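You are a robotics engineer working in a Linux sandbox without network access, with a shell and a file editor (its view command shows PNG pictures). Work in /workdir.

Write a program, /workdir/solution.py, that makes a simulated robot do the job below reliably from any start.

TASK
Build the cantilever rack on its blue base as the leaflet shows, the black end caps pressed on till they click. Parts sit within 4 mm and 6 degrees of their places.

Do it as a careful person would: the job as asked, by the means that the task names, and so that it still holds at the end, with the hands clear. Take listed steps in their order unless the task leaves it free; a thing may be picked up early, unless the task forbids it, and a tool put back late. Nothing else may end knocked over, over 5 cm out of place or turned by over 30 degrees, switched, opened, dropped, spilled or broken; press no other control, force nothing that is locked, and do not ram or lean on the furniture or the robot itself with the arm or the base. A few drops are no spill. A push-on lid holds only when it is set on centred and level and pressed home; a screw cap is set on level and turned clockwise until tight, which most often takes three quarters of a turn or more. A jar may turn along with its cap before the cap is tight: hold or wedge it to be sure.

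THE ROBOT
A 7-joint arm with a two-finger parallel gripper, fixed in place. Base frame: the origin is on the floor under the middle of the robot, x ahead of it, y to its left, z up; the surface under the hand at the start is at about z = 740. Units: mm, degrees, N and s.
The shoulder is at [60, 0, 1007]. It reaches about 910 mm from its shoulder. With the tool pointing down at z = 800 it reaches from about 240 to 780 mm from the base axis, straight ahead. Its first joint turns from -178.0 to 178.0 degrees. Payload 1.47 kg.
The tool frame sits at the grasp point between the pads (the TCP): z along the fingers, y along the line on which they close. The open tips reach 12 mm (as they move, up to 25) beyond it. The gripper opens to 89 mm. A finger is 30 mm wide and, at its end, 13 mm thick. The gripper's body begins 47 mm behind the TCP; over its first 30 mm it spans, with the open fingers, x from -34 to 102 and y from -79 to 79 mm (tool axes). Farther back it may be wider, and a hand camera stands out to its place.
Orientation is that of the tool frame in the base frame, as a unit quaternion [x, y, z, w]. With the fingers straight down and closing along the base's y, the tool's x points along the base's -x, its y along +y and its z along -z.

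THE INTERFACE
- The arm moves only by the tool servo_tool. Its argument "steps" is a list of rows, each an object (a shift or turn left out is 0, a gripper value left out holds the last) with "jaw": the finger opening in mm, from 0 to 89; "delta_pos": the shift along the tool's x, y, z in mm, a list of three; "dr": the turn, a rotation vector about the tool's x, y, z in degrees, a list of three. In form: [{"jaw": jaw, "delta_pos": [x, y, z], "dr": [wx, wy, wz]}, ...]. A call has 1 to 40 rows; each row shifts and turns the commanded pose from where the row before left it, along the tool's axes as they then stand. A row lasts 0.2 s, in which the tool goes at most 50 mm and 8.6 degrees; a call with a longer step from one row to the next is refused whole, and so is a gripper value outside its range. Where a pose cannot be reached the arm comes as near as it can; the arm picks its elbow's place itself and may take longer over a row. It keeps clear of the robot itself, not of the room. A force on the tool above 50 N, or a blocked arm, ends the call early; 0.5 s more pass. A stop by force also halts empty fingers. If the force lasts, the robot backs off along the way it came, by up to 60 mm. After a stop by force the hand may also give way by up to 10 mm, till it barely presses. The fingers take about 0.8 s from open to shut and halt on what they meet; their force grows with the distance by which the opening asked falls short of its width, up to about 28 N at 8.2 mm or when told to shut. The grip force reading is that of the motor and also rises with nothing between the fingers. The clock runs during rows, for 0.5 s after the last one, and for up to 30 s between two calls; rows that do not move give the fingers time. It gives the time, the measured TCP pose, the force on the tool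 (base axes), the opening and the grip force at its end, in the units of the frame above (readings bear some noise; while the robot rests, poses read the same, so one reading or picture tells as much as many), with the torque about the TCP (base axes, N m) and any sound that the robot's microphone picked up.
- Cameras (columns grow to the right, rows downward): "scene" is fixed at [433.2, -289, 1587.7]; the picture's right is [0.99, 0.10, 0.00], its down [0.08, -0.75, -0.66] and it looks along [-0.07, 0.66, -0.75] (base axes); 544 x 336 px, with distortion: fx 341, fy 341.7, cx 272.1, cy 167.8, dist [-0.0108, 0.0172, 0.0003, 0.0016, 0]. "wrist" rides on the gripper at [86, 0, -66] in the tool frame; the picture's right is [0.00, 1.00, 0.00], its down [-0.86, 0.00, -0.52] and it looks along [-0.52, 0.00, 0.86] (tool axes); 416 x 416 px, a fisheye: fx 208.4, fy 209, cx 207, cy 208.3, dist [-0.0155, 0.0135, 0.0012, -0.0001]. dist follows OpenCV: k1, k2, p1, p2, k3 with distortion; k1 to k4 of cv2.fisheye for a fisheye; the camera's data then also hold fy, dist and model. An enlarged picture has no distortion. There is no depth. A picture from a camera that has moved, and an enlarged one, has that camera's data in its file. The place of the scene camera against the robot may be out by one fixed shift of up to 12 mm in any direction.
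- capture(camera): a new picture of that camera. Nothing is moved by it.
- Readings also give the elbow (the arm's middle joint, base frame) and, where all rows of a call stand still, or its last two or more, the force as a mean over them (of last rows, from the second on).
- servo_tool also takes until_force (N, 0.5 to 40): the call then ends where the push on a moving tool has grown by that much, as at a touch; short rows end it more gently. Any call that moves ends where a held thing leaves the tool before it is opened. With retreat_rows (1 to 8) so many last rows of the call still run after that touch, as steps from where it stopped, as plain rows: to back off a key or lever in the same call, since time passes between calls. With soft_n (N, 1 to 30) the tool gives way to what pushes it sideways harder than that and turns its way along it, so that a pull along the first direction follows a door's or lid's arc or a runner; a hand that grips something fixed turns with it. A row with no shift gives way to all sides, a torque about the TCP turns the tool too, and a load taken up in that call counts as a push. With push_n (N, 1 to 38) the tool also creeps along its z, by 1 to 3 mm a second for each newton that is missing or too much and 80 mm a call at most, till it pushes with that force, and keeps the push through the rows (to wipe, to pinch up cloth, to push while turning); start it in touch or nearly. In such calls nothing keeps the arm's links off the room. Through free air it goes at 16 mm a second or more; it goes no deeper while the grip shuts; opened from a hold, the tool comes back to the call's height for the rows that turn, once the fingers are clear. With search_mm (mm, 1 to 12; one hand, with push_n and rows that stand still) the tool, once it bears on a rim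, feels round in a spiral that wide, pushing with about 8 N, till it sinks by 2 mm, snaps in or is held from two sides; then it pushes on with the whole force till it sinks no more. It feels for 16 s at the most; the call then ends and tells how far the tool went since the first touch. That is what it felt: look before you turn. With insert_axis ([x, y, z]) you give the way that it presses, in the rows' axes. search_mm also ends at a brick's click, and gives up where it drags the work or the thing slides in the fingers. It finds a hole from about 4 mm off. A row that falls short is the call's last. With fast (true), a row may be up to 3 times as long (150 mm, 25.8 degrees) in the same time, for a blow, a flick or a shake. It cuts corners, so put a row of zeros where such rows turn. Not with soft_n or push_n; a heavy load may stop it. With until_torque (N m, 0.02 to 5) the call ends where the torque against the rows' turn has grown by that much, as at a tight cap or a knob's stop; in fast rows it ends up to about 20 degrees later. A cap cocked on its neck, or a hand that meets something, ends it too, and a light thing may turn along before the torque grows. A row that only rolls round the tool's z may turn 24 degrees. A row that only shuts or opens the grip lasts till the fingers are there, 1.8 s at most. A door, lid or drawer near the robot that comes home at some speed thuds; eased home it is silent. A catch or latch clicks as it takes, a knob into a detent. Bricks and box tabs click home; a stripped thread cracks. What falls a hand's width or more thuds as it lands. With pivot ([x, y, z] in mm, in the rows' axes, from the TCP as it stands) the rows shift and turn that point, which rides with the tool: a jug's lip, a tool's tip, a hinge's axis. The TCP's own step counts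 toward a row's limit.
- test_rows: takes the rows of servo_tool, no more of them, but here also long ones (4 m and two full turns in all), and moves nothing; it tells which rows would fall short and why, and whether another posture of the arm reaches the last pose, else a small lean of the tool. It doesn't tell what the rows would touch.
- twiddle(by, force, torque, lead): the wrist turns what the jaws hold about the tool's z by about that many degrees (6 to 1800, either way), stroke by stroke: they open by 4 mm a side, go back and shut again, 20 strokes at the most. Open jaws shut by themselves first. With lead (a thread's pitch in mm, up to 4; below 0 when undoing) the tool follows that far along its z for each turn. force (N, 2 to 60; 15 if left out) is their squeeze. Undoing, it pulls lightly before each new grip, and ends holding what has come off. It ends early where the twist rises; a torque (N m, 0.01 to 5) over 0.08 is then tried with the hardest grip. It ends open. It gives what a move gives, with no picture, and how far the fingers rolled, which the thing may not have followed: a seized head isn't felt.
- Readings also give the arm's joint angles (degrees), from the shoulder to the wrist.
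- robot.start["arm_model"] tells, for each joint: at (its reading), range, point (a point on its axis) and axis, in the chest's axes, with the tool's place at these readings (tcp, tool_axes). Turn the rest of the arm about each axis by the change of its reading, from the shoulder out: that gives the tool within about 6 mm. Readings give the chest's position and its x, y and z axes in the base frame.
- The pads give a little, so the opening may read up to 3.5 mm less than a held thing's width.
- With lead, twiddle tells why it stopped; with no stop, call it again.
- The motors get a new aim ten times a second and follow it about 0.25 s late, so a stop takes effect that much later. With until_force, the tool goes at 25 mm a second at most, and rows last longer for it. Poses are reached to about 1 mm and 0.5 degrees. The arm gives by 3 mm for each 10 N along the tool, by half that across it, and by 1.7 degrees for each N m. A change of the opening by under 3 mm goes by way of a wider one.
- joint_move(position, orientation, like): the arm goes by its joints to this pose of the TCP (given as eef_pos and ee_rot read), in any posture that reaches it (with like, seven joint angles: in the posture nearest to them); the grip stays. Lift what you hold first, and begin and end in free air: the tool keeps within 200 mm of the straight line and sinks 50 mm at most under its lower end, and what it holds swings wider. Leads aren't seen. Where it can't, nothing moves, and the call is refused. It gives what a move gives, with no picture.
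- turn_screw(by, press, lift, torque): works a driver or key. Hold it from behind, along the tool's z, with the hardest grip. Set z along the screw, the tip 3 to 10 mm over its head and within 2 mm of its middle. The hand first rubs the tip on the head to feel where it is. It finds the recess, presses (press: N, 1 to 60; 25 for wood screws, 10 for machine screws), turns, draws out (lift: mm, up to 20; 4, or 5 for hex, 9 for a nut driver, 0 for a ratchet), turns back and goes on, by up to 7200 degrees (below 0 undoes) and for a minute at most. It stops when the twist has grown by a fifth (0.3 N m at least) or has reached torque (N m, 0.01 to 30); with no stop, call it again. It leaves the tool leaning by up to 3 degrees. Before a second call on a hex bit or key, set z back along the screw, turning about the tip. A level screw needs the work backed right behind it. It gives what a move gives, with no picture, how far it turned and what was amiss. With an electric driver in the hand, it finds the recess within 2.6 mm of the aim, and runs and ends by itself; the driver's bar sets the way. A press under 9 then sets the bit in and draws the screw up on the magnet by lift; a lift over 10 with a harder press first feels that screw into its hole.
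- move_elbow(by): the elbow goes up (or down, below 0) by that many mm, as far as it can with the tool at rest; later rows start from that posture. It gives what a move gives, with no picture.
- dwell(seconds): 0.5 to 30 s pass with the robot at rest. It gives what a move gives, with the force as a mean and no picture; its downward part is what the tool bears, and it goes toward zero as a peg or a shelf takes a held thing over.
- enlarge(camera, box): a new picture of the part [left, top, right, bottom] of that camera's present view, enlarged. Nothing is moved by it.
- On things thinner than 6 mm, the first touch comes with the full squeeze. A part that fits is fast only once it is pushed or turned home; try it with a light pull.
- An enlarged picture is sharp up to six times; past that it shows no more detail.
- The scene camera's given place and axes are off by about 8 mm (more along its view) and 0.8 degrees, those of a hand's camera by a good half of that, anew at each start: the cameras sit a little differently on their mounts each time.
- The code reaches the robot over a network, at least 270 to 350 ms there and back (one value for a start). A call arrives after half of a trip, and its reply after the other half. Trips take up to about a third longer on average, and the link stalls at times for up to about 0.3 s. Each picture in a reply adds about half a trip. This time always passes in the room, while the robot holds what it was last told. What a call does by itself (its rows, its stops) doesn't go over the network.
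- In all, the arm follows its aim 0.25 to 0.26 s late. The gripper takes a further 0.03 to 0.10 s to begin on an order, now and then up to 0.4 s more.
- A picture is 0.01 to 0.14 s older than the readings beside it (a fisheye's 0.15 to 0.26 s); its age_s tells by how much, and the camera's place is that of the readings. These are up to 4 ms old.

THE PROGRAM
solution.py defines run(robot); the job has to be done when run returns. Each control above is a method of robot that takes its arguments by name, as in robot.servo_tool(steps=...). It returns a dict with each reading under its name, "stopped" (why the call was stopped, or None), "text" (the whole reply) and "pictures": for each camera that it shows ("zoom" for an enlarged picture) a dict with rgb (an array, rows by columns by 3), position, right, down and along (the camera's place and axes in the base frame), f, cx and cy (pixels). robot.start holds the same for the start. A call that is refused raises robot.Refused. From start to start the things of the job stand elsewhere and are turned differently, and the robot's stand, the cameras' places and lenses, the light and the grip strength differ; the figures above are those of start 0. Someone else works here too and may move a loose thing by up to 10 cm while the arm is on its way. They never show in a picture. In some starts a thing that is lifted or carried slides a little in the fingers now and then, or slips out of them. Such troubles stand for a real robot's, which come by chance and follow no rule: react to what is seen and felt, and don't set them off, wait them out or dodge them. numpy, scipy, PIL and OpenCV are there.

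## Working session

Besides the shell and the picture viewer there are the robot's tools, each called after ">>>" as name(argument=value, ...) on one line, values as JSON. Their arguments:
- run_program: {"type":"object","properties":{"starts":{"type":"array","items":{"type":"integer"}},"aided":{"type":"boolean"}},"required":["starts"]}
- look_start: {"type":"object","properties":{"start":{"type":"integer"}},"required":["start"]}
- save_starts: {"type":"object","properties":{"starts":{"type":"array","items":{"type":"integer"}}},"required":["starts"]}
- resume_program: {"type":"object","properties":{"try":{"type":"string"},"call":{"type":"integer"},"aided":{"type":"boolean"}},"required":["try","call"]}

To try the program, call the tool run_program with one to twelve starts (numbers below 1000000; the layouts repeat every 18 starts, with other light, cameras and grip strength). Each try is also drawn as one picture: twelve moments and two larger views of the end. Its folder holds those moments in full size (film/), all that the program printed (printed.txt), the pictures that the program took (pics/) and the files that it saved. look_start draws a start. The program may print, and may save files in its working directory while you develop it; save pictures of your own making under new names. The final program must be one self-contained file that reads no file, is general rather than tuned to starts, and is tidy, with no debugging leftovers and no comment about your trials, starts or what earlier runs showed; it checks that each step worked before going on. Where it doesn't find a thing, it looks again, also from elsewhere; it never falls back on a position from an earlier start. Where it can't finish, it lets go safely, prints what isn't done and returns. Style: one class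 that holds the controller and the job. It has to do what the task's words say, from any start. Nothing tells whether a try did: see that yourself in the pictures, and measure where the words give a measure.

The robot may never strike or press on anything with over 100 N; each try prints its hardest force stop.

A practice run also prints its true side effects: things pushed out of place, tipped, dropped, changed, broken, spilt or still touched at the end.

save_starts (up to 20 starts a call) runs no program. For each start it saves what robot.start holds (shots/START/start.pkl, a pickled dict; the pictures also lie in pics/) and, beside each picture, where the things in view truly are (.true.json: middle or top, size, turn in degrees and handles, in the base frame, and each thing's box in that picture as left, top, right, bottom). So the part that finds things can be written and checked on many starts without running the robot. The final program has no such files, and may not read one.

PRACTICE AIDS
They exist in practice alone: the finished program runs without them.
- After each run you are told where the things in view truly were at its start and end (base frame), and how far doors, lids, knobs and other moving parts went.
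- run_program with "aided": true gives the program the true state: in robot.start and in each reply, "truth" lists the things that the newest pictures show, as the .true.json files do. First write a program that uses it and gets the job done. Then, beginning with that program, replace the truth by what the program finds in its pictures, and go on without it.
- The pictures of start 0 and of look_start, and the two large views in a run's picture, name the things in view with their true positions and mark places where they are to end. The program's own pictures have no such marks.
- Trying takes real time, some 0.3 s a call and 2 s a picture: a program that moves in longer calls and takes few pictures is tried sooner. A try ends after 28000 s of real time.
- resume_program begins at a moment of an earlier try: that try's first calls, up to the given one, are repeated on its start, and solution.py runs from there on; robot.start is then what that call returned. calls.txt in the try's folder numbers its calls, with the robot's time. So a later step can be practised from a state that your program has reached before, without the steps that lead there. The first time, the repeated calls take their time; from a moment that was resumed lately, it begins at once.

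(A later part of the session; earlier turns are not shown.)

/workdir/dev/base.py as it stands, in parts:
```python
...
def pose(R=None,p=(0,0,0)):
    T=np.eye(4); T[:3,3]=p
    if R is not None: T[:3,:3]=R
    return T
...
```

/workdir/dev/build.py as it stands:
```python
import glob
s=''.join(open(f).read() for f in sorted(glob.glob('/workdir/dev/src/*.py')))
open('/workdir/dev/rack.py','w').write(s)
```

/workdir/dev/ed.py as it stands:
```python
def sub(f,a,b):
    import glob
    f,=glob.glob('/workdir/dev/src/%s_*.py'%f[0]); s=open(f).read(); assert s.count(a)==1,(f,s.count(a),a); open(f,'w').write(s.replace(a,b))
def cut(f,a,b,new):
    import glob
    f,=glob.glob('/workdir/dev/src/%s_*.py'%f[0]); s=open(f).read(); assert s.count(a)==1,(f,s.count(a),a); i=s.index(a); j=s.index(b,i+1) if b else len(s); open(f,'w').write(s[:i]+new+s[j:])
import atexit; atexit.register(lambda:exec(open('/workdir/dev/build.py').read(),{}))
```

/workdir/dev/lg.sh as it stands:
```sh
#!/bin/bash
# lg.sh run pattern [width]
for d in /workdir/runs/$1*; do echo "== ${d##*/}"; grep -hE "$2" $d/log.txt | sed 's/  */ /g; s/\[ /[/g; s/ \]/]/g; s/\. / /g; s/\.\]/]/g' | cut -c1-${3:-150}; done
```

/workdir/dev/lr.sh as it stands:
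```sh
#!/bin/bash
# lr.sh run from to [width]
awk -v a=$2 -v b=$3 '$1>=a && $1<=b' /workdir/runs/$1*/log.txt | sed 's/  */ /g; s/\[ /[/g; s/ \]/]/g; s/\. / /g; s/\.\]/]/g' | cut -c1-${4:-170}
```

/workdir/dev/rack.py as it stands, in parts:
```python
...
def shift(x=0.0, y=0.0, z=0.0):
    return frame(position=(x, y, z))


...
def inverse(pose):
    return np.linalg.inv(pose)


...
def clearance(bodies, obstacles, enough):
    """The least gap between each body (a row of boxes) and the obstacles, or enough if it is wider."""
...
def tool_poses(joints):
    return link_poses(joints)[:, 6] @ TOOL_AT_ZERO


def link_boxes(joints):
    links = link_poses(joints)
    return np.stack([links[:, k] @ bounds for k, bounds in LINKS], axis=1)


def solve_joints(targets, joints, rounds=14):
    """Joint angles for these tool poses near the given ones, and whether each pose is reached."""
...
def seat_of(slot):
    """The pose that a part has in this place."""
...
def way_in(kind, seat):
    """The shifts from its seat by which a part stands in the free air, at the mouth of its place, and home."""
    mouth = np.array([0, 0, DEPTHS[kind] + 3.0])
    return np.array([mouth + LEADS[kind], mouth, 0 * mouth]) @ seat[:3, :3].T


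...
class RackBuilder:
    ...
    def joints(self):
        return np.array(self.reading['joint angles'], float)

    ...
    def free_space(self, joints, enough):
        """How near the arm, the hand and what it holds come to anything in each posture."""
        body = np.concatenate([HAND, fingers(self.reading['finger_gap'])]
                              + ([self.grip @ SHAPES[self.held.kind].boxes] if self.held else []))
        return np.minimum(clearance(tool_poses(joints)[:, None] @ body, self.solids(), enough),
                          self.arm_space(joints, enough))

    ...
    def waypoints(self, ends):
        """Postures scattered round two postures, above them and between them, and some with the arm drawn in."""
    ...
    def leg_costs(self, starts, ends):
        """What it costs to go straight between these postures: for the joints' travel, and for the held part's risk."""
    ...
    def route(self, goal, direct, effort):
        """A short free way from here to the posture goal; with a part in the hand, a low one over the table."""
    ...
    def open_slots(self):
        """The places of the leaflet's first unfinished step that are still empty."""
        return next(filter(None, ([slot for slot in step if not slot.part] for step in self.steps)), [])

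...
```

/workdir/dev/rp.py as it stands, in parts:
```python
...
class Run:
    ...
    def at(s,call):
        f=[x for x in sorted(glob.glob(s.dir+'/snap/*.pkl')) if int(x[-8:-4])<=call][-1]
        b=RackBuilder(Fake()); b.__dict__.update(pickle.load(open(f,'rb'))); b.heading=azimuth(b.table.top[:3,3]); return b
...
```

>>> resume_program(try="038_start609", call=219, aided=false)

```text
start 609: the program ran to its end; ended at 610 s after 131 calls; force stops 0; side effects: none; picture: runs/042_start609/film.png
truly, at the start (base frame, mm): blue rack base middle [350.0, -270.0, 771.0], turned -90.0 degrees; blue upright middle [452.0, -548.0, 878.0], turned 39.0 degrees; blue upright middle [565.0, -638.0, 860.0], turned 96.0 degrees; orange arm middle [488.0, 131.0, 750.0], turned 40.0 degrees; yellow stop pin middle [232.0, -541.0, 759.0], turned 171.0 degrees; orange arm middle [217.0, -273.0, 750.0], turned 0.0 degrees; yellow stop pin middle [502.0, -427.0, 759.0], turned 95.0 degrees; orange arm middle [336.0, 120.0, 750.0], turned 150.0 degrees; yellow stop pin middle [582.0, -499.0, 759.0], turned -22.0 degrees; orange arm middle [454.0, -106.0, 774.0], turned 44.0 degrees; yellow stop pin middle [351.0, -671.0, 759.0], turned 16.0 degrees; orange arm middle [559.0, 65.0, 750.0], turned 176.0 degrees; yellow stop pin middle [339.0, -407.0, 759.0], turned -7.0 degrees; orange arm middle [384.0, -101.0, 759.0], turned 50.0 degrees; yellow stop pin middle [229.0, -508.0, 759.0], turned -131.0 degrees; green back tie middle [500.0, -281.0, 762.0], turned -98.0 degrees
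truly, at the end (base frame, mm): blue rack base middle [350.0, -270.0, 771.0], turned -90.0 degrees; blue upright middle [400.0, -180.0, 882.0], turned -90.0 degrees; blue upright middle [400.0, -360.0, 882.0], turned -90.0 degrees; orange arm middle [488.0, 131.0, 750.0], turned 40.0 degrees; yellow stop pin middle [232.0, -541.0, 759.0], turned 171.0 degrees; orange arm middle [217.0, -273.0, 750.0], turned 0.0 degrees; yellow stop pin middle [502.0, -427.0, 759.0], turned 95.0 degrees; orange arm middle [336.0, 120.0, 750.0], turned 150.0 degrees; yellow stop pin middle [582.0, -499.0, 759.0], turned -22.0 degrees; orange arm middle [455.0, -99.0, 774.0], turned 32.0 degrees; yellow stop pin middle [351.0, -671.0, 759.0], turned 16.0 degrees; orange arm middle [559.0, 65.0, 750.0], turned 176.0 degrees; yellow stop pin middle [339.0, -407.0, 759.0], turned -7.0 degrees; orange arm middle [391.0, -61.0, 759.0], turned -67.0 degrees; yellow stop pin middle [229.0, -508.0, 759.0], turned -131.0 degrees; green back tie middle [420.0, -270.0, 816.0], turned -90.0 degrees
tie stroke [ 78. -45.   0.] tool z [ 0.1 -0.2 -1. ] moved [ 72. -43.   0.]
cap stroke [ 10. -28.   0.] tool z [ 0.  -0.1 -1. ] moved [ 4. -9. -0.]
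arm stroke [16. 89.  0.] tool z [-0.3 -0.3 -0.9] moved [ 6. 39. -1.]
tie stroke [ -5. -30.   0.] tool z [ 0.3  0.  -0.9] moved [ -5. -30.  -1.]
cap stroke [  5. -30.   0.] tool z [-0.  0. -1.] moved [  4. -20.   0.]
```

```bash
cd /workdir/dev; cut -c1-170 ../runs/042_start609/log.txt | grep " pressed \| pushed \|STUCK\|ODD" | head -40
```

```text
22 32s pressed [-0.6  1.  -5.7] [-1.5  0.1  2.2]
23 35s pushed [ 77.3 -44.5  -5.6] [-1.1  0.4  2.7] None
44 55s pressed [ 0.1 -0.9 -4.1] [-0.8  0.6  2.5]
45 56s pushed [ 10.7 -31.3  -2.2] [-1.4 -0.4  7.6] None
66 75s pressed [ 0.5  0.7 -6.5] [1.1 1.4 2.5]
67 77s pushed [15.3 89.6 -6.5] [-0.7 -0.7  5.5] None
97 102s pressed [ 0.8 -0.6 -5.7] [-0.3  0.1  1.7]
98 103s pushed [ -5.6 -30.5  -5.4] [-0.6  0.4  3.4] None
119 119s pressed [-0.6 -0.2 -4.3] [-0.4  0.5  2.3]
120 120s pushed [  4.9 -29.9  -4.5] [0.5 1.3 4.2] None
```

```bash
cd /workdir/dev; for s in 301 602 610 603 605 606 607 608 609 611; do ./lg.sh 038_start$s "STUCK|ODD|REFUSED|UNSEAT|examine|shoved|pushed| inspect " 118 | grep -v "'snap'"; done
```

```text
== 038_start301
184 392s REFUSED 184 joint_move it found no way there; nothing moved [41 39 0 66 6 80 -22]
649 996s STUCK the pin slipped out of the fingers
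793 1198s examine arm [0.6 0.3 -0.5 0.8 -0.6 -0.1] 0.69 True T[-1 1.4 0.1] tilt 2/1
912 1341s STUCK there is no free way
957 1398s inspect [-0.2 0.2 0 0 -0 -0.1] 0.72 True T[-1 1.3 0.3] tilt 0/0
== 038_start602
149 401s shoved [-2.3 -13.8 3.6] [-0.5 -0.4 -0.5]
161 411s inspect [1.9 1.9 0.1 0 0 1.4] 0.74 True T[0.7 0.3 0.4] tilt 0/0
165 452s shoved [-3.2 -6.3 3.1] [-2.4 13.7 0.9]
176 462s inspect [0.2 0.9 0 0 0 0.8] 0.75 True T[-0.3 0.4 0.4] tilt 0/0
675 1140s STUCK the fingers shut at 0 mm on the arm
702 1182s REFUSED 702 joint_move it found no way there; nothing moved [65 48 0 74 -63 126 -139]
718 1204s inspect [0.2 0 -0 0 0 0] 0.58 True T[-0.1 0.5 0.4] tilt 0/0
754 1260s ODD {'the wrist leant on something, up to 4 N': ''}
910 1430s inspect [0.4 -0.2 0.1 0 0 0] 0.64 True T[-0.2 0.3 0.5] tilt 0/0
== 038_start610
193 504s REFUSED 193 joint_move it found no way there; nothing moved [63 46 2 57 2 69 8]
196 507s REFUSED 196 joint_move it found no way there; nothing moved [81 45 0 68 -50 55 -91]
250 574s STUCK the fingers met something on their way to the upright
363 710s REFUSED 363 joint_move it found no way there; nothing moved [54 58 -0 35 45 83 93]
389 737s REFUSED 389 joint_move it found no way there; nothing moved [78 34 1 78 16 71 50]
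521 924s STUCK there is no free way
552 988s STUCK there is no free way
552 1014s STUCK there is no free way
574 1085s STUCK there is no free way
574 1102s STUCK there is no free way
595 1158s STUCK there is no free way
616 1198s STUCK there is no free way
876 1525s inspect [-1.3 1 0 0 -0 0.2] 0.61 True T[0 0.9 0.2] tilt 0/0
972 1648s inspect [-0.3 0.2 -0.2 0 0 -0.1] 0.61 True T[-0.2 1.1 0.1] tilt 0/0
1021 1708s examine pin [0.3 -3.2 -1.7 0.8 -0.3 1.4] 0.71 True T[0.1 0.8 0.5] tilt 1/1
1084 1771s inspect [-0.3 0.2 -0 0 -0 -0] 0.61 True T[-0.3 1.1 0.2] tilt 0/0
== 038_start603
430 795s STUCK the arm did not go home
647 1067s STUCK the arm slipped out of the fingers
676 1102s STUCK the arm slipped out of the fingers
856 1313s inspect [0.7 0.8 0.3 0 0 0] 0.72 True T[-0.9 2 0.4] tilt 0/0
== 038_start605
359 600s STUCK there is no free way
359 614s STUCK there is no free way
542 865s REFUSED 542 joint_move it found no way there; nothing moved [4 -49 -49 163 -14 57 165]
644 1010s REFUSED 644 joint_move it found no way there; nothing moved [-78 58 0 38 83 138 -9]
834 1248s inspect [-0.2 0.4 0.1 0 0 0] 0.59 True T[1.1 0.7 0.4] tilt 0/0
== 038_start606
393 962s REFUSED 393 joint_move it found no way there; nothing moved [64 20 -0 90 -14 64 67]
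871 1543s inspect [-0 0 -0 0 -0 0.2] 0.64 True T[-0.4 -1.2 0.4] tilt 0/0
== 038_start607
488 806s STUCK the arm slipped out of the fingers
510 836s STUCK the arm slipped out of the fingers
541 870s STUCK the fingers shut at 0 mm on the arm
901 1311s inspect [0.1 0.3 0.2 0 0 -0.1] 0.64 True T[-0.6 0.7 0.4] tilt 0/0
== 038_start608
690 1105s inspect [-0 0.6 -0.1 0 0 0] 0.56 True T[-0.7 1.3 0.4] tilt 0/0
== 038_start609
160 327s REFUSED 160 joint_move it found no way there; nothing moved [-49 38 0 64 1 84 -30]
310 554s STUCK there is no free way
709 1127s examine cap [-2.1 -3 0.6 0.2 0 -0.3] 0.76 False 
752 1177s inspect [0.6 0 0.3 0 0.1 -0.1] 0.58 True T[0.6 0.1 0.4] tilt 0/0
== 038_start611
624 957s STUCK the arm did not go home
635 990s STUCK the arm did not go home
871 1290s inspect [-0.7 -0.1 0.1 0 0 0.1] 0.62 True T[-1 -0.3 0.5] tilt 0/0
880 1297s examine pin [0.1 0.1 -1.4 1.3 0.3 27.3] 0.61 True T[-0.7 -0.4 0.3] tilt 2/1
```

```bash
cd /workdir; python3 - <<'E'
import cv2,numpy as np
ims=[cv2.imread('runs/038_start%d/film.png'%s) for s in (301,610,606,611)]
cv2.imwrite('/tmp/m.png',np.vstack([np.hstack([i[600:,:640] for i in ims[:2]]),np.hstack([i[600:,:640] for i in ims[2:]])]))
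E
ls runs/038_start301/film | tr '\n' ' '
```

```text
00_0s.png 01_50s.png 02_102s.png 03_147s.png 04_256s.png 05_399s.png 06_615s.png 07_804s.png 08_997s.png 09_1165s.png 10_1436s.png 11_1716s.png 
```

View /tmp/m.png

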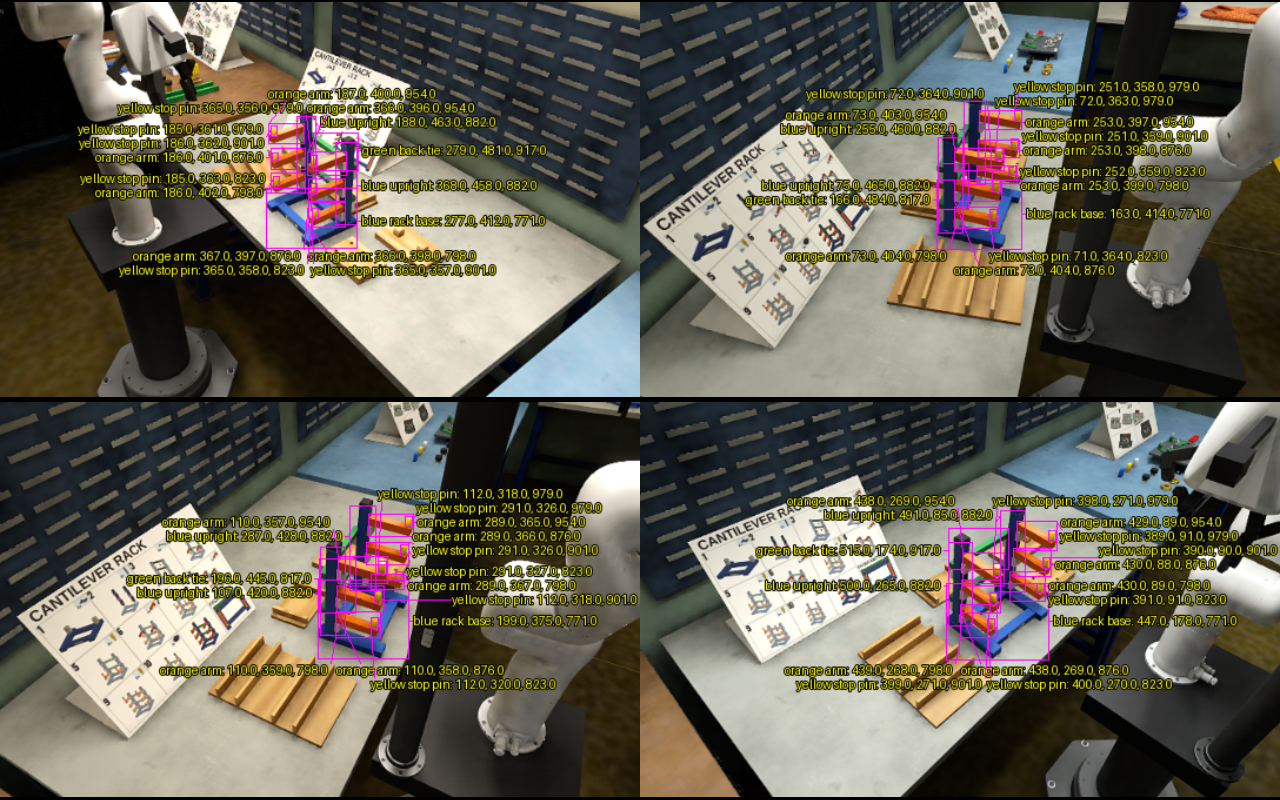

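```bash
cd /workdir/dev; sed -n '60,197p' src/h_move.py; ./lr.sh 038_start610 505 620 | grep " plan \|STUCK" | cut -c1-130
```

```text
    def is_free(self, start, end):
        """Whether the way between two postures, straight in the joints, keeps well clear of everything."""
        share = np.linspace(0, 1, int(np.abs(end - start).max() / 2.5) + 3)
        joints = start + share[:, None] * (end - start)
        space = self.free_space(joints, 30)
        places = tool_poses(joints)[:, :3, 3]
        need = [min(space[k] - 1, 16) + 0.1 * np.linalg.norm(places - places[k], axis=1) for k in (0, -1)]
        return (space >= np.minimum(np.minimum(*need), 25)).all()

    def is_blocked(self, tools):
        """Whether the hand is plainly in the way of the table or of something tall at each of these poses."""
        boxes = self.obstacles()
        tall = boxes[(moved(boxes, CORNERS)[..., 2].max(1) > TABLE_Z + 150) & (halves(boxes).max(1) > 30)]
        blocked = tools[:, 2, 3] < TABLE_Z + 20
        for back, reach in ((0, 22), (110, 50)):
            blocked |= box_distance(tools[:, :3, 3] - back * tools[:, :3, 2], tall).min(1) < reach
        return blocked

    def hazard(self, tools):
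        """Roughly the chance that the held part would end on the floor or out of reach if it fell at each pose."""
        places = (tools @ self.grip)[:, :3, 3]
        margin = np.minimum(self.inset(places), 840 - radius(places))
        scatter = 15 + (0.8 if self.held.kind in SYMMETRIES else 0.5) * np.abs(places[:, 2] - TABLE_Z)
        return np.exp(np.minimum(-margin / scatter, 0.7)) / 2

    def waypoints(self, ends):
        """Postures scattered round two postures, above them and between them, and some with the arm drawn in."""
        near = ends[0] + np.r_[np.zeros(36), np.ones(36), self.random.random(60)][:, None] * (ends[1] - ends[0])
        offsets = self.random.uniform((-200, -150, 0), (240, 150, 400), (len(near), 3))
        offsets *= self.random.uniform(0.2, 1, (len(near), 1))
        heights = tool_poses(ends)[:, 2, 3]
        levels = np.r_[np.repeat(heights, 36), np.full(60, heights.min())]
        if self.held:
            near = np.vstack([near, near[72:], np.repeat(ends[[heights.argmax()]], 150, axis=0)])
            offsets = np.vstack([offsets, self.random.uniform((-220, -220, 0), (220, 220, 30), (210, 3))])
            levels = np.r_[levels, heights.min() + np.ptp(heights) * np.repeat([0, 0.5, 0.8, 1], (120, 30, 30, 30))]
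        poses = tool_poses(near)
        for pose, offset, level in zip(poses, offsets, levels):
            pose[:3, 3] = np.r_[pose[:2, 3], level] + turn(z=azimuth(pose[:3, 3]))[:3, :3] @ offset
        guess = near.copy()
        guess[::2, 2] *= self.random.random(len(near) // 2)
        over, reached = solve_joints(poses, guess, 7)
        tucked = ends[0] + self.random.integers(0, 3, (16, 7)) / 2 * (ends[1] - ends[0])
        tucked[:, 1:4:2] = self.random.uniform((-30, 60), (15, 120), (16, 2))
        jittered = self.random.normal(np.repeat(ends, 16, axis=0), 9)
        nodes = np.vstack([over[reached & (np.abs(over - near).max(1) < 90)], tucked, jittered])
        return nodes[np.isfinite(awkwardness(nodes))]

    def leg_costs(self, starts, ends):
        """What it costs to go straight between these postures: for the joints' travel, and for the held part's risk."""
        cost = np.linalg.norm((ends - starts) * (1, 1, 1, 1, 0.4, 0.4, 0.2), axis=1)
        stages = [tool_poses(starts + share * (ends - starts)) for share in (1 / 6, 1 / 2, 5 / 6)]
        if self.held:
            length = 1.5 * np.linalg.norm(np.diff(stages, axis=0)[..., :3, 3], axis=2).sum(0)
            cost += 3 * (length + cost) * sum(self.hazard(tools) for tools in stages)
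        return np.where(np.any([self.is_blocked(tools) for tools in stages], axis=0), np.inf, cost + 40)

    def route(self, goal, direct, effort):
        """A short free way from here to the posture goal; with a part in the hand, a low one over the table."""
        ends = np.array([self.joints, goal])
        if direct and not self.held and self.is_free(*ends):
            return [goal]
        nodes = np.vstack([self.waypoints(ends) for _ in range(effort)])
        space = self.free_space(nodes, 60)
        nodes, cramp = np.vstack([ends, nodes[space > 26][:450]]), np.r_[0, 0, 60 - space[space > 26][:450]]
        first, second = np.triu_indices(len(nodes), 1)
        length = np.zeros((len(nodes),) * 2)
        length[first, second] = self.leg_costs(nodes[first], nodes[second])
        length += length.T + cramp + cramp[:, None]
        if not direct:
            length[0, 1] = length[1, 0] = np.inf
        free = set()
        for attempt in range(400):
            distance, previous = dijkstra(length, indices=0, return_predecessors=True)
            if np.isinf(distance[1]):
                break
            way = [1]
            while way[0]:
                way.insert(0, previous[way[0]])
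            for i, j in sorted(set(zip(way, way[1:])) - free, key=min):
                if not self.is_free(nodes[i], nodes[j]):
                    length[i, j] = length[j, i] = np.inf
                    for k in {i, j} - {0, 1}:
                        length[k] += 6 + distance[1] * attempt / 5000
                    break
                free.add((i, j))
            else:
                return list(nodes[way[1:]])
        return []

    def swing_to(self, goal):
        """Move the joints straight to this posture, in legs that keep near the straight line."""
        start = self.joints
        span = np.abs(goal - start).max()
        places = tool_poses(start + np.linspace(0, 1, 9)[:, None] * (goal - start))[:, :3, 3]
        bulge = np.linalg.norm(places - np.linspace(places[0], places[-1], 9), axis=1).max()
        if bulge < 110 and places[:, 2].min() > places[[0, -1], 2].min() - 25 and span < 170:
            pose = tool_poses(goal[None])[0]
            try:
                return span < 0.3 or self.check(self.call(
                    'joint_move', position=pose[:3, 3].tolist(), like=goal.tolist(),
                    orientation=Rotation.from_matrix(pose[:3, :3]).as_quat().tolist()))
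            except self.robot.Refused:
                if span < 30:
                    raise
        self.swing_to((start + goal) / 2)
        return self.swing_to(goal)

    def check(self, reply):
        """A move that was to be free and was stopped has met something that isn't known."""
        if reply['stopped']:
            self.doubts.append(self.tool[:3, 3].copy())
            raise Stuck(f"a move was stopped: {reply['stopped']}")

    def travel(self, goal):
        """Go to this posture by a free way."""
        direct = True
        for effort in (1, 1, 2, 3):
            try:
                for joints in self.route(goal, direct, effort):
                    self.swing_to(joints)
                    if (joints == goal).all():
                        return
            except self.robot.Refused:
                direct = False
        raise Stuck('there is no free way')

    def go(self, tool, like):
        """Bring the tool to this pose by a free way, in a posture like the given one."""
        joints, reached = solve_joints(tool[None], like[None])
        try:
            if not reached[0]:
                raise Stuck('a pose is out of reach')
            self.travel(joints[0])
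        except Stuck:
            self.barred.append(like)
            raise

505 894s plan arm 4.0 [-131 507 775] [0 -10 35] [-0 0.3 -1] [71 55 60 87 -48 82 13] 
521 909s plan arm 0.4 [253 399 799] [-1 -10 35] [0 0.3 -1] [63 -0 -0 147 18 20 139] 
521 924s STUCK there is no free way
521 925s plan arm 3.2 [74 405 800] [-1 -10 35] [0 0.3 -1] [143 -13 -60 154 -30 20 -158] 
533 948s plan arm 6.2 [-207 583 750] [0 -36 31] [-0 0 -1] [66 55 60 106 -75 49 -115] 
552 968s plan arm 1.5 [253 399 799] [-1 -36 31] [-0 -0 -1] [62 2 0 140 0 38 154] 
552 988s STUCK there is no free way
552 989s plan arm 8.5 [253 399 799] [-1 -36 31] [-0 -0 -1] [62 2 0 140 0 38 154] 
552 1014s STUCK there is no free way
552 1015s plan down 14.1 [-294 360 750] [-1 -36 31] [-0 -0 -1] [69 49 60 115 -36 48 100] 
560 1050s plan arm 8.8 [-295 362 750] [0 9 20] [-0 0.5 -0.9] [67 60 60 110 -9 51 76] 
574 1065s plan arm 5.0 [253 399 799] [-1 10 20] [0 0.5 -0.9] [89 5 -20 145 79 11 85] 
574 1085s STUCK there is no free way
574 1085s plan arm 12.0 [253 399 799] [-1 10 20] [0 0.5 -0.9] [89 5 -20 145 79 11 85] 
574 1102s STUCK there is no free way
574 1103s plan down 16.6 [-294 360 750] [-1 10 20] [0 0.5 -0.9] [66 59 60 111 -9 50 76] 
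581 1125s plan arm 15.1 [-295 360 750] [0 -10 35] [-0 0.3 -1] [68 51 60 113 -18 48 86] 
595 1146s plan arm 11.4 [253 399 799] [-1 -9 35] [-0 0.3 -1] [63 -0 -0 146 18 21 139] 
595 1158s STUCK there is no free way
595 1159s plan down 17.2 [-294 360 750] [-1 -9 35] [-0 0.3 -1] [68 51 60 113 -18 48 86] 
602 1172s plan arm 16.8 [-293 361 750] [0 -46 35] [-0 0.3 -1] [65 55 60 110 -22 51 -96] 
616 1187s plan arm 9.9 [253 399 799] [1 -46 34] [0 0.3 -1] [61 -6 -0 153 21 20 -46] 
616 1198s STUCK there is no free way
616 1198s plan arm 16.9 [253 399 799] [1 -46 34] [0 0.3 -1] [61 -6 -0 153 21 20 -46] 
```

```bash
cd /workdir/dev; export OMP_NUM_THREADS=1 OPENBLAS_NUM_THREADS=1; cat > t65.py <<'E'
from rp import *
import re
def one(a):
    n,c=a; r=Run(n); b=r.at(c)
    L=[l for l in open(r.dir+'/log.txt') if l.startswith('%d '%c) and ' plan ' in l][0]
    b.barred=[]; goal=None
    arr=[np.array(x.split(),float) for x in re.findall(r'\[(.*?)\]',L)]; like=arr[3]
    if b.held:
        slot=min(b.open_slots(),key=lambda s:np.linalg.norm(seat_of(s)[:3,3]-arr[0])); seat=seat_of(slot)
        tool=shift(*way_in(slot.kind,seat)[0])@seat@inverse(b.grip)
        goal=solve_joints(tool[None],like[None])[0][0]
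        if np.abs(goal-like).max()>45: return print(n,c,'other',L)
    else: return print(n,c,'empty',L)
    out=[]
    for effort in (1,1,2,3):
        t0=time.time(); w=b.route(goal,True,effort); out.append('%d/%.0fs'%(len(w),time.time()-t0))
    print(n,c,out,'space',b.free_space(np.array([b.joints,goal]),40).round(),b.joints.round(),goal.round(),flush=True)
if __name__=='__main__':
    from multiprocessing import Pool
    with Pool(2) as p: p.map(one,[('038_start610',c) for c in (521,552,574,595,616)]+[('038_start605',359),('038_start609',310),('038_start301',912)],1)
E
python3 t65.py 2>&1 | cut -c1-200
```

```text
038_start610 521 ['3/2s', '0/2s', '0/3s', '0/4s'] space [35. 30.] [ 73.  48.  58.  84. -40.  86.   8.] [ 60. -11.  -0. 153.  16.  26. 138.]
038_start610 552 ['0/4s', '0/4s', '0/5s', '0/7s'] space [40. 30.] [  66.   42.   58.  108.  -58.   44. -125.] [ 60.  -8.  -0. 146.   0.  43. 151.]
038_start610 574 ['0/2s', '0/2s', '0/3s', '0/4s'] space [40. 30.] [ 67.  49.  60. 110.   2.  56.  73.] [ 85.  -8. -20. 155.  59.  10. 100.]
038_start610 595 ['0/2s', '0/2s', '0/3s', '0/4s'] space [40. 30.] [ 69.  39.  60. 112.  -5.  54.  81.] [ 60. -11.  -0. 152.  16.  27. 138.]
038_start610 616 ['0/2s', '3/2s', '0/2s', '0/4s'] space [40. 30.] [  63.   43.   62.  113.  -10.   52. -100.] [ 57. -17.  -0. 158.  18.  27. -46.]
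038_start605 359 ['0/2s', '0/2s', '0/4s', '0/5s'] space [26. 30.] [ -1.   0.   1. 134.  12.  48.  29.] [-64.  -4.  -0. 142.  23.  37.  98.]
038_start609 310 ['0/2s', '3/2s', '0/5s', '0/5s'] space [27. 30.] [ 30.   4.   4. 134. -14.  70. -17.] [-62.  -3.  -0. 141.  22.  37. 100.]
038_start301 912 other 912 1322s plan down 8.3 [-138.  420.  750.] [-6. -0. 22.] [ 0.7 -0.  -0.7] [  80.   36.   20.  110.   29.   64. -139.] 
```

```bash
cd /workdir/dev; export OMP_NUM_THREADS=1 OPENBLAS_NUM_THREADS=1; cat > /tmp/e.py <<'E'
from ed import *
sub('h','def waypoints(self, ends):','def waypoints(self, ends, low):')
sub('h','''        if self.held:
            near = np.vstack([near, near[72:]''','''        if low:
            near = np.vstack([near, near[72:]''')
sub('h','def leg_costs(self, starts, ends):','def leg_costs(self, starts, ends, care):')
sub('h','''        if self.held:
            length = 1.5''','''        if care:
            length = 1.5''')
sub('h','cost += 3 * (length + cost)','cost += care * (length + cost)')
sub('h','''        nodes = np.vstack([self.waypoints(ends) for _ in range(effort)])
''','''        care = 3 * bool(self.held) * (effort == 1)
        nodes = np.vstack([self.waypoints(ends, care > 0) for _ in range(effort)])
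''')
sub('h','self.leg_costs(nodes[first], nodes[second])','self.leg_costs(nodes[first], nodes[second], care)')
sub('h','''"""A short free way from here to the posture goal; with a part in the hand, a low one over the table."""''','''"""A short free way from here to the posture goal; at first, with a part in the hand, a low one."""''')
E
PYTHONPATH=. python3 /tmp/e.py; python3 t65.py 2>&1 | cut -c1-100
```

```text
038_start610 521 ['3/2s', '0/2s', '3/1s', '3/1s'] space [35. 30.] [ 73.  48.  58.  84. -40.  86.   8
038_start610 552 ['0/4s', '0/4s', '3/1s', '3/1s'] space [40. 30.] [  66.   42.   58.  108.  -58.   4
038_start610 574 ['0/2s', '0/2s', '3/1s', '3/1s'] space [40. 30.] [ 67.  49.  60. 110.   2.  56.  73
038_start610 595 ['0/2s', '0/2s', '3/1s', '3/1s'] space [40. 30.] [ 69.  39.  60. 112.  -5.  54.  81
038_start610 616 ['0/2s', '3/2s', '3/1s', '3/1s'] space [40. 30.] [  63.   43.   62.  113.  -10.   5
038_start605 359 ['0/2s', '0/2s', '3/1s', '3/1s'] space [26. 30.] [ -1.   0.   1. 134.  12.  48.  29
038_start609 310 ['0/3s', '3/3s', '3/2s', '3/3s'] space [27. 30.] [ 30.   4.   4. 134. -14.  70. -17
038_start301 912 other 912 1322s plan down 8.3 [-138.  420.  750.] [-6. -0. 22.] [ 0.7 -0.  -0.7] [ 
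```

```bash
cd /workdir/dev; export OMP_NUM_THREADS=1 OPENBLAS_NUM_THREADS=1; grep -h -c "" ../runs/03[78]*/log.txt | wc -l; grep "ODD" ../runs/02[678]*/log.txt ../runs/03[78]*/log.txt | grep -v "'heard'" | cut -c9-130; ./lr.sh 038_start602 740 762 | cut -c1-150; python3 - <<'E'
from rp import *
r=Run('038_start602'); b=r.at(754)
for k in range(750,757):
    l=r.L[k]
    if 'joint angles' in l:
        J=np.array([l['joint angles']]); B=link_boxes(J); H=tool_poses(J)[:,None]@HAND
        print(k+1,l['call'],J[0].round(),l['eef_pos'],[(t.kind,round(clearance(B,t.pose@SHAPES[t.kind].boxes,50)[0]),round(clearance(H,t.pose@SHAPES[t.kind].boxes,50)[0])) for t in b.things if min(clearance(B,t.pose@SHAPES[t.kind].boxes,50)[0],clearance(H,t.pose@SHAPES[t.kind].boxes,50)[0])<30], clearance(B,np.array([GROUND]),50).round(),clearance(H,np.array([GROUND]),50).round())
E
```

```text
24
037_start551/log.txt:421 762s ODD {'the wrist leant on something, up to 45 N': ''}
037_start551/log.txt:422 763s ODD {'the wrist leant on something, up to 43 N': ''}
037_start551/log.txt:423 765s ODD {'the wrist leant on something, up to 38 N': ''}
038_start602/log.txt:754 1260s ODD {'the wrist leant on something, up to 4 N': ''}
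745 1235s confirm arm [-0.8 -0 -0.3 0.1 1.3 -0.4] 0.89 [1 1] T[0.7 -1 0.7] tilt 89/90
747 1237s trim 1 [0.4 0 0.5] [0.1 -0.1 0.3]
748 1238s took [-0.1 0.4 -0.5 0.1 -0.1 0.3] 20.0 28.0
752 1244s grip arm [0.2 0.3 0.8 -0] 0.69 0.73 0.78 T[-0 0.3 -0.5] tilt 90/90 G[-27 13 30]
752 1244s plan down 9.2 [516 -204 789] [-21 -34 13] [1 0.3 0] [0 60 0 70 -50 109 143] 
754 1260s ODD {'the wrist leant on something, up to 4 N': ''}
756 1263s grip arm [0.1 0.2 0.2 0.5] 0.77 0.80 0.93 T[-0.5 -0.1 -0.3] tilt 90/90 G[-27 14 30]
758 1267s down [-0.7 0 -0.7 -0 -0.1 -0] [-0.5 0.1 -0.6]
760 1269s plan arm 4.1 [516 -203 789] [-6 -5 13] [0.7 0.7 -0] [-8 40 0 94 -37 77 142] 
751 dwell [ 60.  50.   0.  62.  -7.  81. -25.] [395.4, 523.2, 841.0] [] [50.] [50.]
753 joint_move [ 39.  41. -10.  39. -12.  74. -28.] [696.6, 356.9, 1149.4] [] [50.] [50.]
754 joint_move [  1.  54.  -1.  72. -50. 112. 139.] [540.2, -196.8, 883.0] [] [50.] [50.]
755 dwell [  1.  54.  -1.  72. -50. 112. 139.] [540.4, -196.7, 883.3] [] [50.] [50.]
757 servo_tool [  1.  57.  -1.  71. -49. 109. 141.] [539.8, -198.0, 847.4] [] [50.] [50.]
```

```bash
cd /workdir/dev; export OMP_NUM_THREADS=1 OPENBLAS_NUM_THREADS=1; ./lr.sh 037_start551 405 432 | cut -c1-150; python3 - <<'E'
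from rp import *
def near(b,J):
    B=link_boxes(J); H=tool_poses(J)[:,None]@HAND
    o=[(t.kind,round(clearance(B,t.pose@SHAPES[t.kind].boxes,60).min()),round(clearance(H,t.pose@SHAPES[t.kind].boxes,60).min())) for t in b.things if t is not b.held]
    o+=[(n,round(clearance(B,x[None],60).min()),round(clearance(H,x[None],60).min())) for n,x in (('ground',GROUND),('pole',POLE))]
    return [x for x in o if min(x[1:])<45]
r=Run('038_start602'); b=r.at(754); a,c=np.array(r.L[752]['joint angles']),np.array(r.L[753]['joint angles'])
print(r.L[753].get('args'), r.L[753].get('text','')[-300:]); print(near(b,np.linspace(a,c,40)))
r=Run('037_start551'); b=r.at(421)
for k in range(416,426):
    l=r.L[k]
    if 'joint angles' in l:
        J=np.array([l['joint angles']]); print(k+1,l['call'],J[0].round(),l['eef_pos'],l['force'],near(b,J))
E
```

```text
405 741s seated upright [-0.1 0.1 0.1 -0.1 -0 0] 0.79 [0.9] T[0.4 0 0.2] tilt 0/0
405 741s plan tie 7.3 [476 -269 764] [36 0 38] [0 0 -1] [-28 20 0 119 -3 46 -110] 
412 749s confirm tie [-0.5 0.4 -2.7 -0.2 2.7 -179.9] 0.81 [1 0.9] T[-2.6 -0.2 -1] tilt 8/0
412 749s plan tie 7.5 [475 -269 761] [-36 0 34] [0 0 -1] [-28 22 0 118 -4 47 -110] 
420 759s confirm tie [-0.5 2 1.2 6.9 0 -0] 0.83 [0.9 0.9] T[-0.4 0 -0] tilt 1/0
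421 762s ODD {'the wrist leant on something, up to 45 N': ''}
422 763s ODD {'the wrist leant on something, up to 43 N': ''}
423 765s ODD {'the wrist leant on something, up to 38 N': ''}
423 765s STUCK the fingers met something on their way to the tie
{'position': [540.2402265359876, -196.78703964024749, 882.8330942848951], 'like': [0.3353489516097454, 53.63786164193524, -0.007829088274803553, 71.87170346448585, -50.85302546062945, 111.88073428629467, 139.28118734752542], 'orientation': [-0.3254416956587873, 0.7240548022530359, -0.2504605620710185, -0.5541677118960648]} moment: [0.04, -0.01, -0.02]
finger_gap: 20.0
gripper_force: 27.9
joint angles: [1.0, 53.7, -1.1, 71.8, -50.3, 111.6, 138.9]
elbow: [326.0, 4.6, 1135.5]
the wrist leant on something, up to 4 N
chest position: [-0.1, -0.0, 1007.1]
chest axes: [[1.0, -0.0001, 0.0], [0.0001, 1.0, 0.0], [0.0, 0.0, 1.0]]
[('upright', 30, 51)]
417 joint_move [-32.  28.   1.  92.  -3.  74. -49.] [510.3, -287.8, 877.1] [0.1, 0.8, -0.2] []
418 joint_move [ -28.   15.    1.  113.   -4.   58. -110.] [491.4, -234.0, 869.2] [0.1, 0.3, -0.1] [('upright', 56, 27)]
419 dwell [ -28.   15.    1.  113.   -4.   58. -110.] [491.7, -234.4, 869.3] [0.1, -0.4, 0.1] [('upright', 56, 27)]
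421 servo_tool [ -30.   17.    2.  124.   -1.   37. -112.] [494.6, -232.8, 809.2] [0.9, 0.4, -0.3] [('upright', -4, 22)]
422 servo_tool [ -30.   17.    2.  124.   -1.   37. -112.] [493.2, -231.7, 807.5] [-0.3, -0.1, 0.4] [('upright', -5, 20)]
423 servo_tool [ -30.   10.    1.  122.   -1.   49. -113.] [482.0, -233.3, 869.6] [-0.4, 0.2, 0.4] [('upright', 45, 12)]
424 joint_move [ -30.    6.    1.  101.   -1.   74. -113.] [503.3, -242.9, 1021.1] [0.2, -0.2, -0.6] []
425 joint_move [-49. -14.  -5. 118.  24.  71. -13.] [382.6, -299.5, 1073.1] [0.4, 0.1, -0.4] []
426 dwell [-49. -14.  -5. 118.  24.  71. -13.] [382.9, -299.4, 1073.0] [-0.1, -0.4, -1.2] []
```

```bash
cd /workdir/dev; wc -l src/*.py; grep -n "def " src/j_act.py src/i_plan.py src/h_move.py src/k_job.py
```

```text
   148 src/a_geometry.py
    87 src/b_shapes.py
   129 src/c_robot.py
   303 src/d_vision.py
   152 src/e_grasps.py
    37 src/f_class.py
   367 src/g_see.py
   276 src/h_move.py
   367 src/i_plan.py
   356 src/j_act.py
   359 src/k_job.py
  2581 total
src/j_act.py:5:    def outline_of(thing, margin):
src/j_act.py:9:    def confirm(self, thing, views):
src/j_act.py:42:    def refine_near(self, spot, views, *without):
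src/j_act.py:51:    def grip_evidence(self, view):
src/j_act.py:70:    def measure_grip(self, beside=np.zeros((0, 3))):
src/j_act.py:76:        def climb(slides, stages, price, fill=0.0):
src/j_act.py:89:        def refine(slide, merit):
src/j_act.py:123:    def move_in_rack(self, thing, pose):
src/j_act.py:131:    def measure_in_rack(self, thing, views):
src/j_act.py:142:    def opening(self, tool, width, *without):
src/j_act.py:148:    def trim(self, tool, point):
src/j_act.py:158:    def take(self, move):
src/j_act.py:181:    def push(self, thing, tool, site):
src/j_act.py:196:    def shove(self, move):
src/j_act.py:210:    def grasp(self, thing, tool, move):
src/j_act.py:247:    def let_go(self, width, thing):
src/j_act.py:254:    def set_down(self, move):
src/j_act.py:275:    def put_away(self):
src/j_act.py:287:    def empty_hand(self):
src/j_act.py:292:    def fit_in(self, move):
src/j_act.py:326:    def feed(self, seat):
src/j_act.py:334:        def short():
src/i_plan.py:4:    def loose(self, *kinds):
src/i_plan.py:8:    def rack(self):
src/i_plan.py:12:    def site(pose, cost=0.0, way=WAY_DOWN, thing=None, slot=None, askew=0.0, anyhow=False, dragged=False):
src/i_plan.py:16:    def is_clear(self, kind, pose, way, least, *without):
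src/i_plan.py:22:    def sources(self, thing, awkward):
src/i_plan.py:47:    def goals(self, slots):
src/i_plan.py:56:    def inset(self, points):
src/i_plan.py:61:    def roominess(self, points, reach, *without):
src/i_plan.py:71:    def stations(self, kind, count=5, rests=None):
src/i_plan.py:92:    def drops(self, thing, count=5):
src/i_plan.py:97:    def access(self, sites, grasps, widths):
src/i_plan.py:134:    def basic_costs(sites, grasps, widths, quality, touches, strains):
src/i_plan.py:152:    def plan(self, kind, sources, stations, goals):
src/i_plan.py:202:    def plan_from(self, things, stations, goals):
src/i_plan.py:211:    def plan_aside(self, thing):
src/i_plan.py:215:    def tracks(self, thing):
src/i_plan.py:231:    def reaching_turns(self, thing):
src/i_plan.py:245:    def straddle(self, thing, tools):
src/i_plan.py:262:    def plan_snatch(self, thing):
src/i_plan.py:285:    def cheapest(self, sites, tools, widths, prices):
src/i_plan.py:297:    def plan_shove(self, thing):
src/i_plan.py:322:    def plan_push(self, thing):
src/i_plan.py:351:    def plan_drag(self, thing):
src/h_move.py:3:    def call(self, control, **arguments):
src/h_move.py:17:    def forget(self, thing):
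src/h_move.py:24:    def loose_near(self, boxes, reach, *without):
src/h_move.py:28:    def doubt_near(self, boxes, reach, *without):
src/h_move.py:32:    def carry_along(self):
src/h_move.py:37:    def joints(self):
src/h_move.py:40:    def obstacles(self, *without):
src/h_move.py:45:    def solids(self, *without):
src/h_move.py:49:    def free_space(self, joints, enough):
src/h_move.py:56:    def arm_space(self, joints, enough):
src/h_move.py:60:    def is_free(self, start, end):
src/h_move.py:69:    def is_blocked(self, tools):
src/h_move.py:78:    def hazard(self, tools):
src/h_move.py:85:    def waypoints(self, ends, low):
src/h_move.py:108:    def leg_costs(self, starts, ends, care):
src/h_move.py:117:    def route(self, goal, direct, effort):
src/h_move.py:151:    def swing_to(self, goal):
src/h_move.py:169:    def check(self, reply):
src/h_move.py:175:    def travel(self, goal):
src/h_move.py:188:    def go(self, tool, like):
src/h_move.py:199:    def glide(self, *poses, pace=40.0, **options):
src/h_move.py:216:    def set_jaw(self, gap):
src/h_move.py:221:    def photograph(self, points, least=26):
src/h_move.py:239:    def look(self, centre, reach, earlier=(), distances=(300, 380, 460), leans=(12, 24, 36), rolls=(0,), near=None):
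src/h_move.py:272:    def look_round(self, centre, reach, sides, **options):
src/k_job.py:4:    def is_gone(self, thing, views, least):
src/k_job.py:10:    def is_seated(self, thing, views):
src/k_job.py:21:    def unseat(thing):
src/k_job.py:25:    def examine(self, thing):
src/k_job.py:49:    def inspect(self, things):
src/k_job.py:76:    def missing(self):
src/k_job.py:79:    def shortfall(self):
src/k_job.py:82:    def update(self, views):
src/k_job.py:100:    def find_in_place(self, views, slot):
src/k_job.py:108:    def adopt(self):
src/k_job.py:115:    def search(self, spot, reach=210):
src/k_job.py:125:    def look_everywhere(self):
src/k_job.py:132:    def overview(self, *headings):
src/k_job.py:138:    def patches(self, wide, everywhere):
src/k_job.py:157:    def survey(self, wide, everywhere):
src/k_job.py:163:    def take_stock(self, views):
src/k_job.py:173:    def view_leaflet(self, views):
src/k_job.py:185:    def explore(self):
src/k_job.py:212:    def open_slots(self):
src/k_job.py:216:    def plan_ahead(self, kind, sources, goals):
src/k_job.py:227:    def is_cut_off(self, thing):
src/k_job.py:239:    def blocker(self, boxes, planner):
src/k_job.py:254:    def run_errand(self, thing):
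src/k_job.py:269:    def fetch(self, slots):
src/k_job.py:274:        def planner():
src/k_job.py:295:    def advance(self):
src/k_job.py:328:    def build(self):
src/k_job.py:339:    def finish(self):
src/k_job.py:347:    def run(self):
src/k_job.py:358:def run(robot):
```

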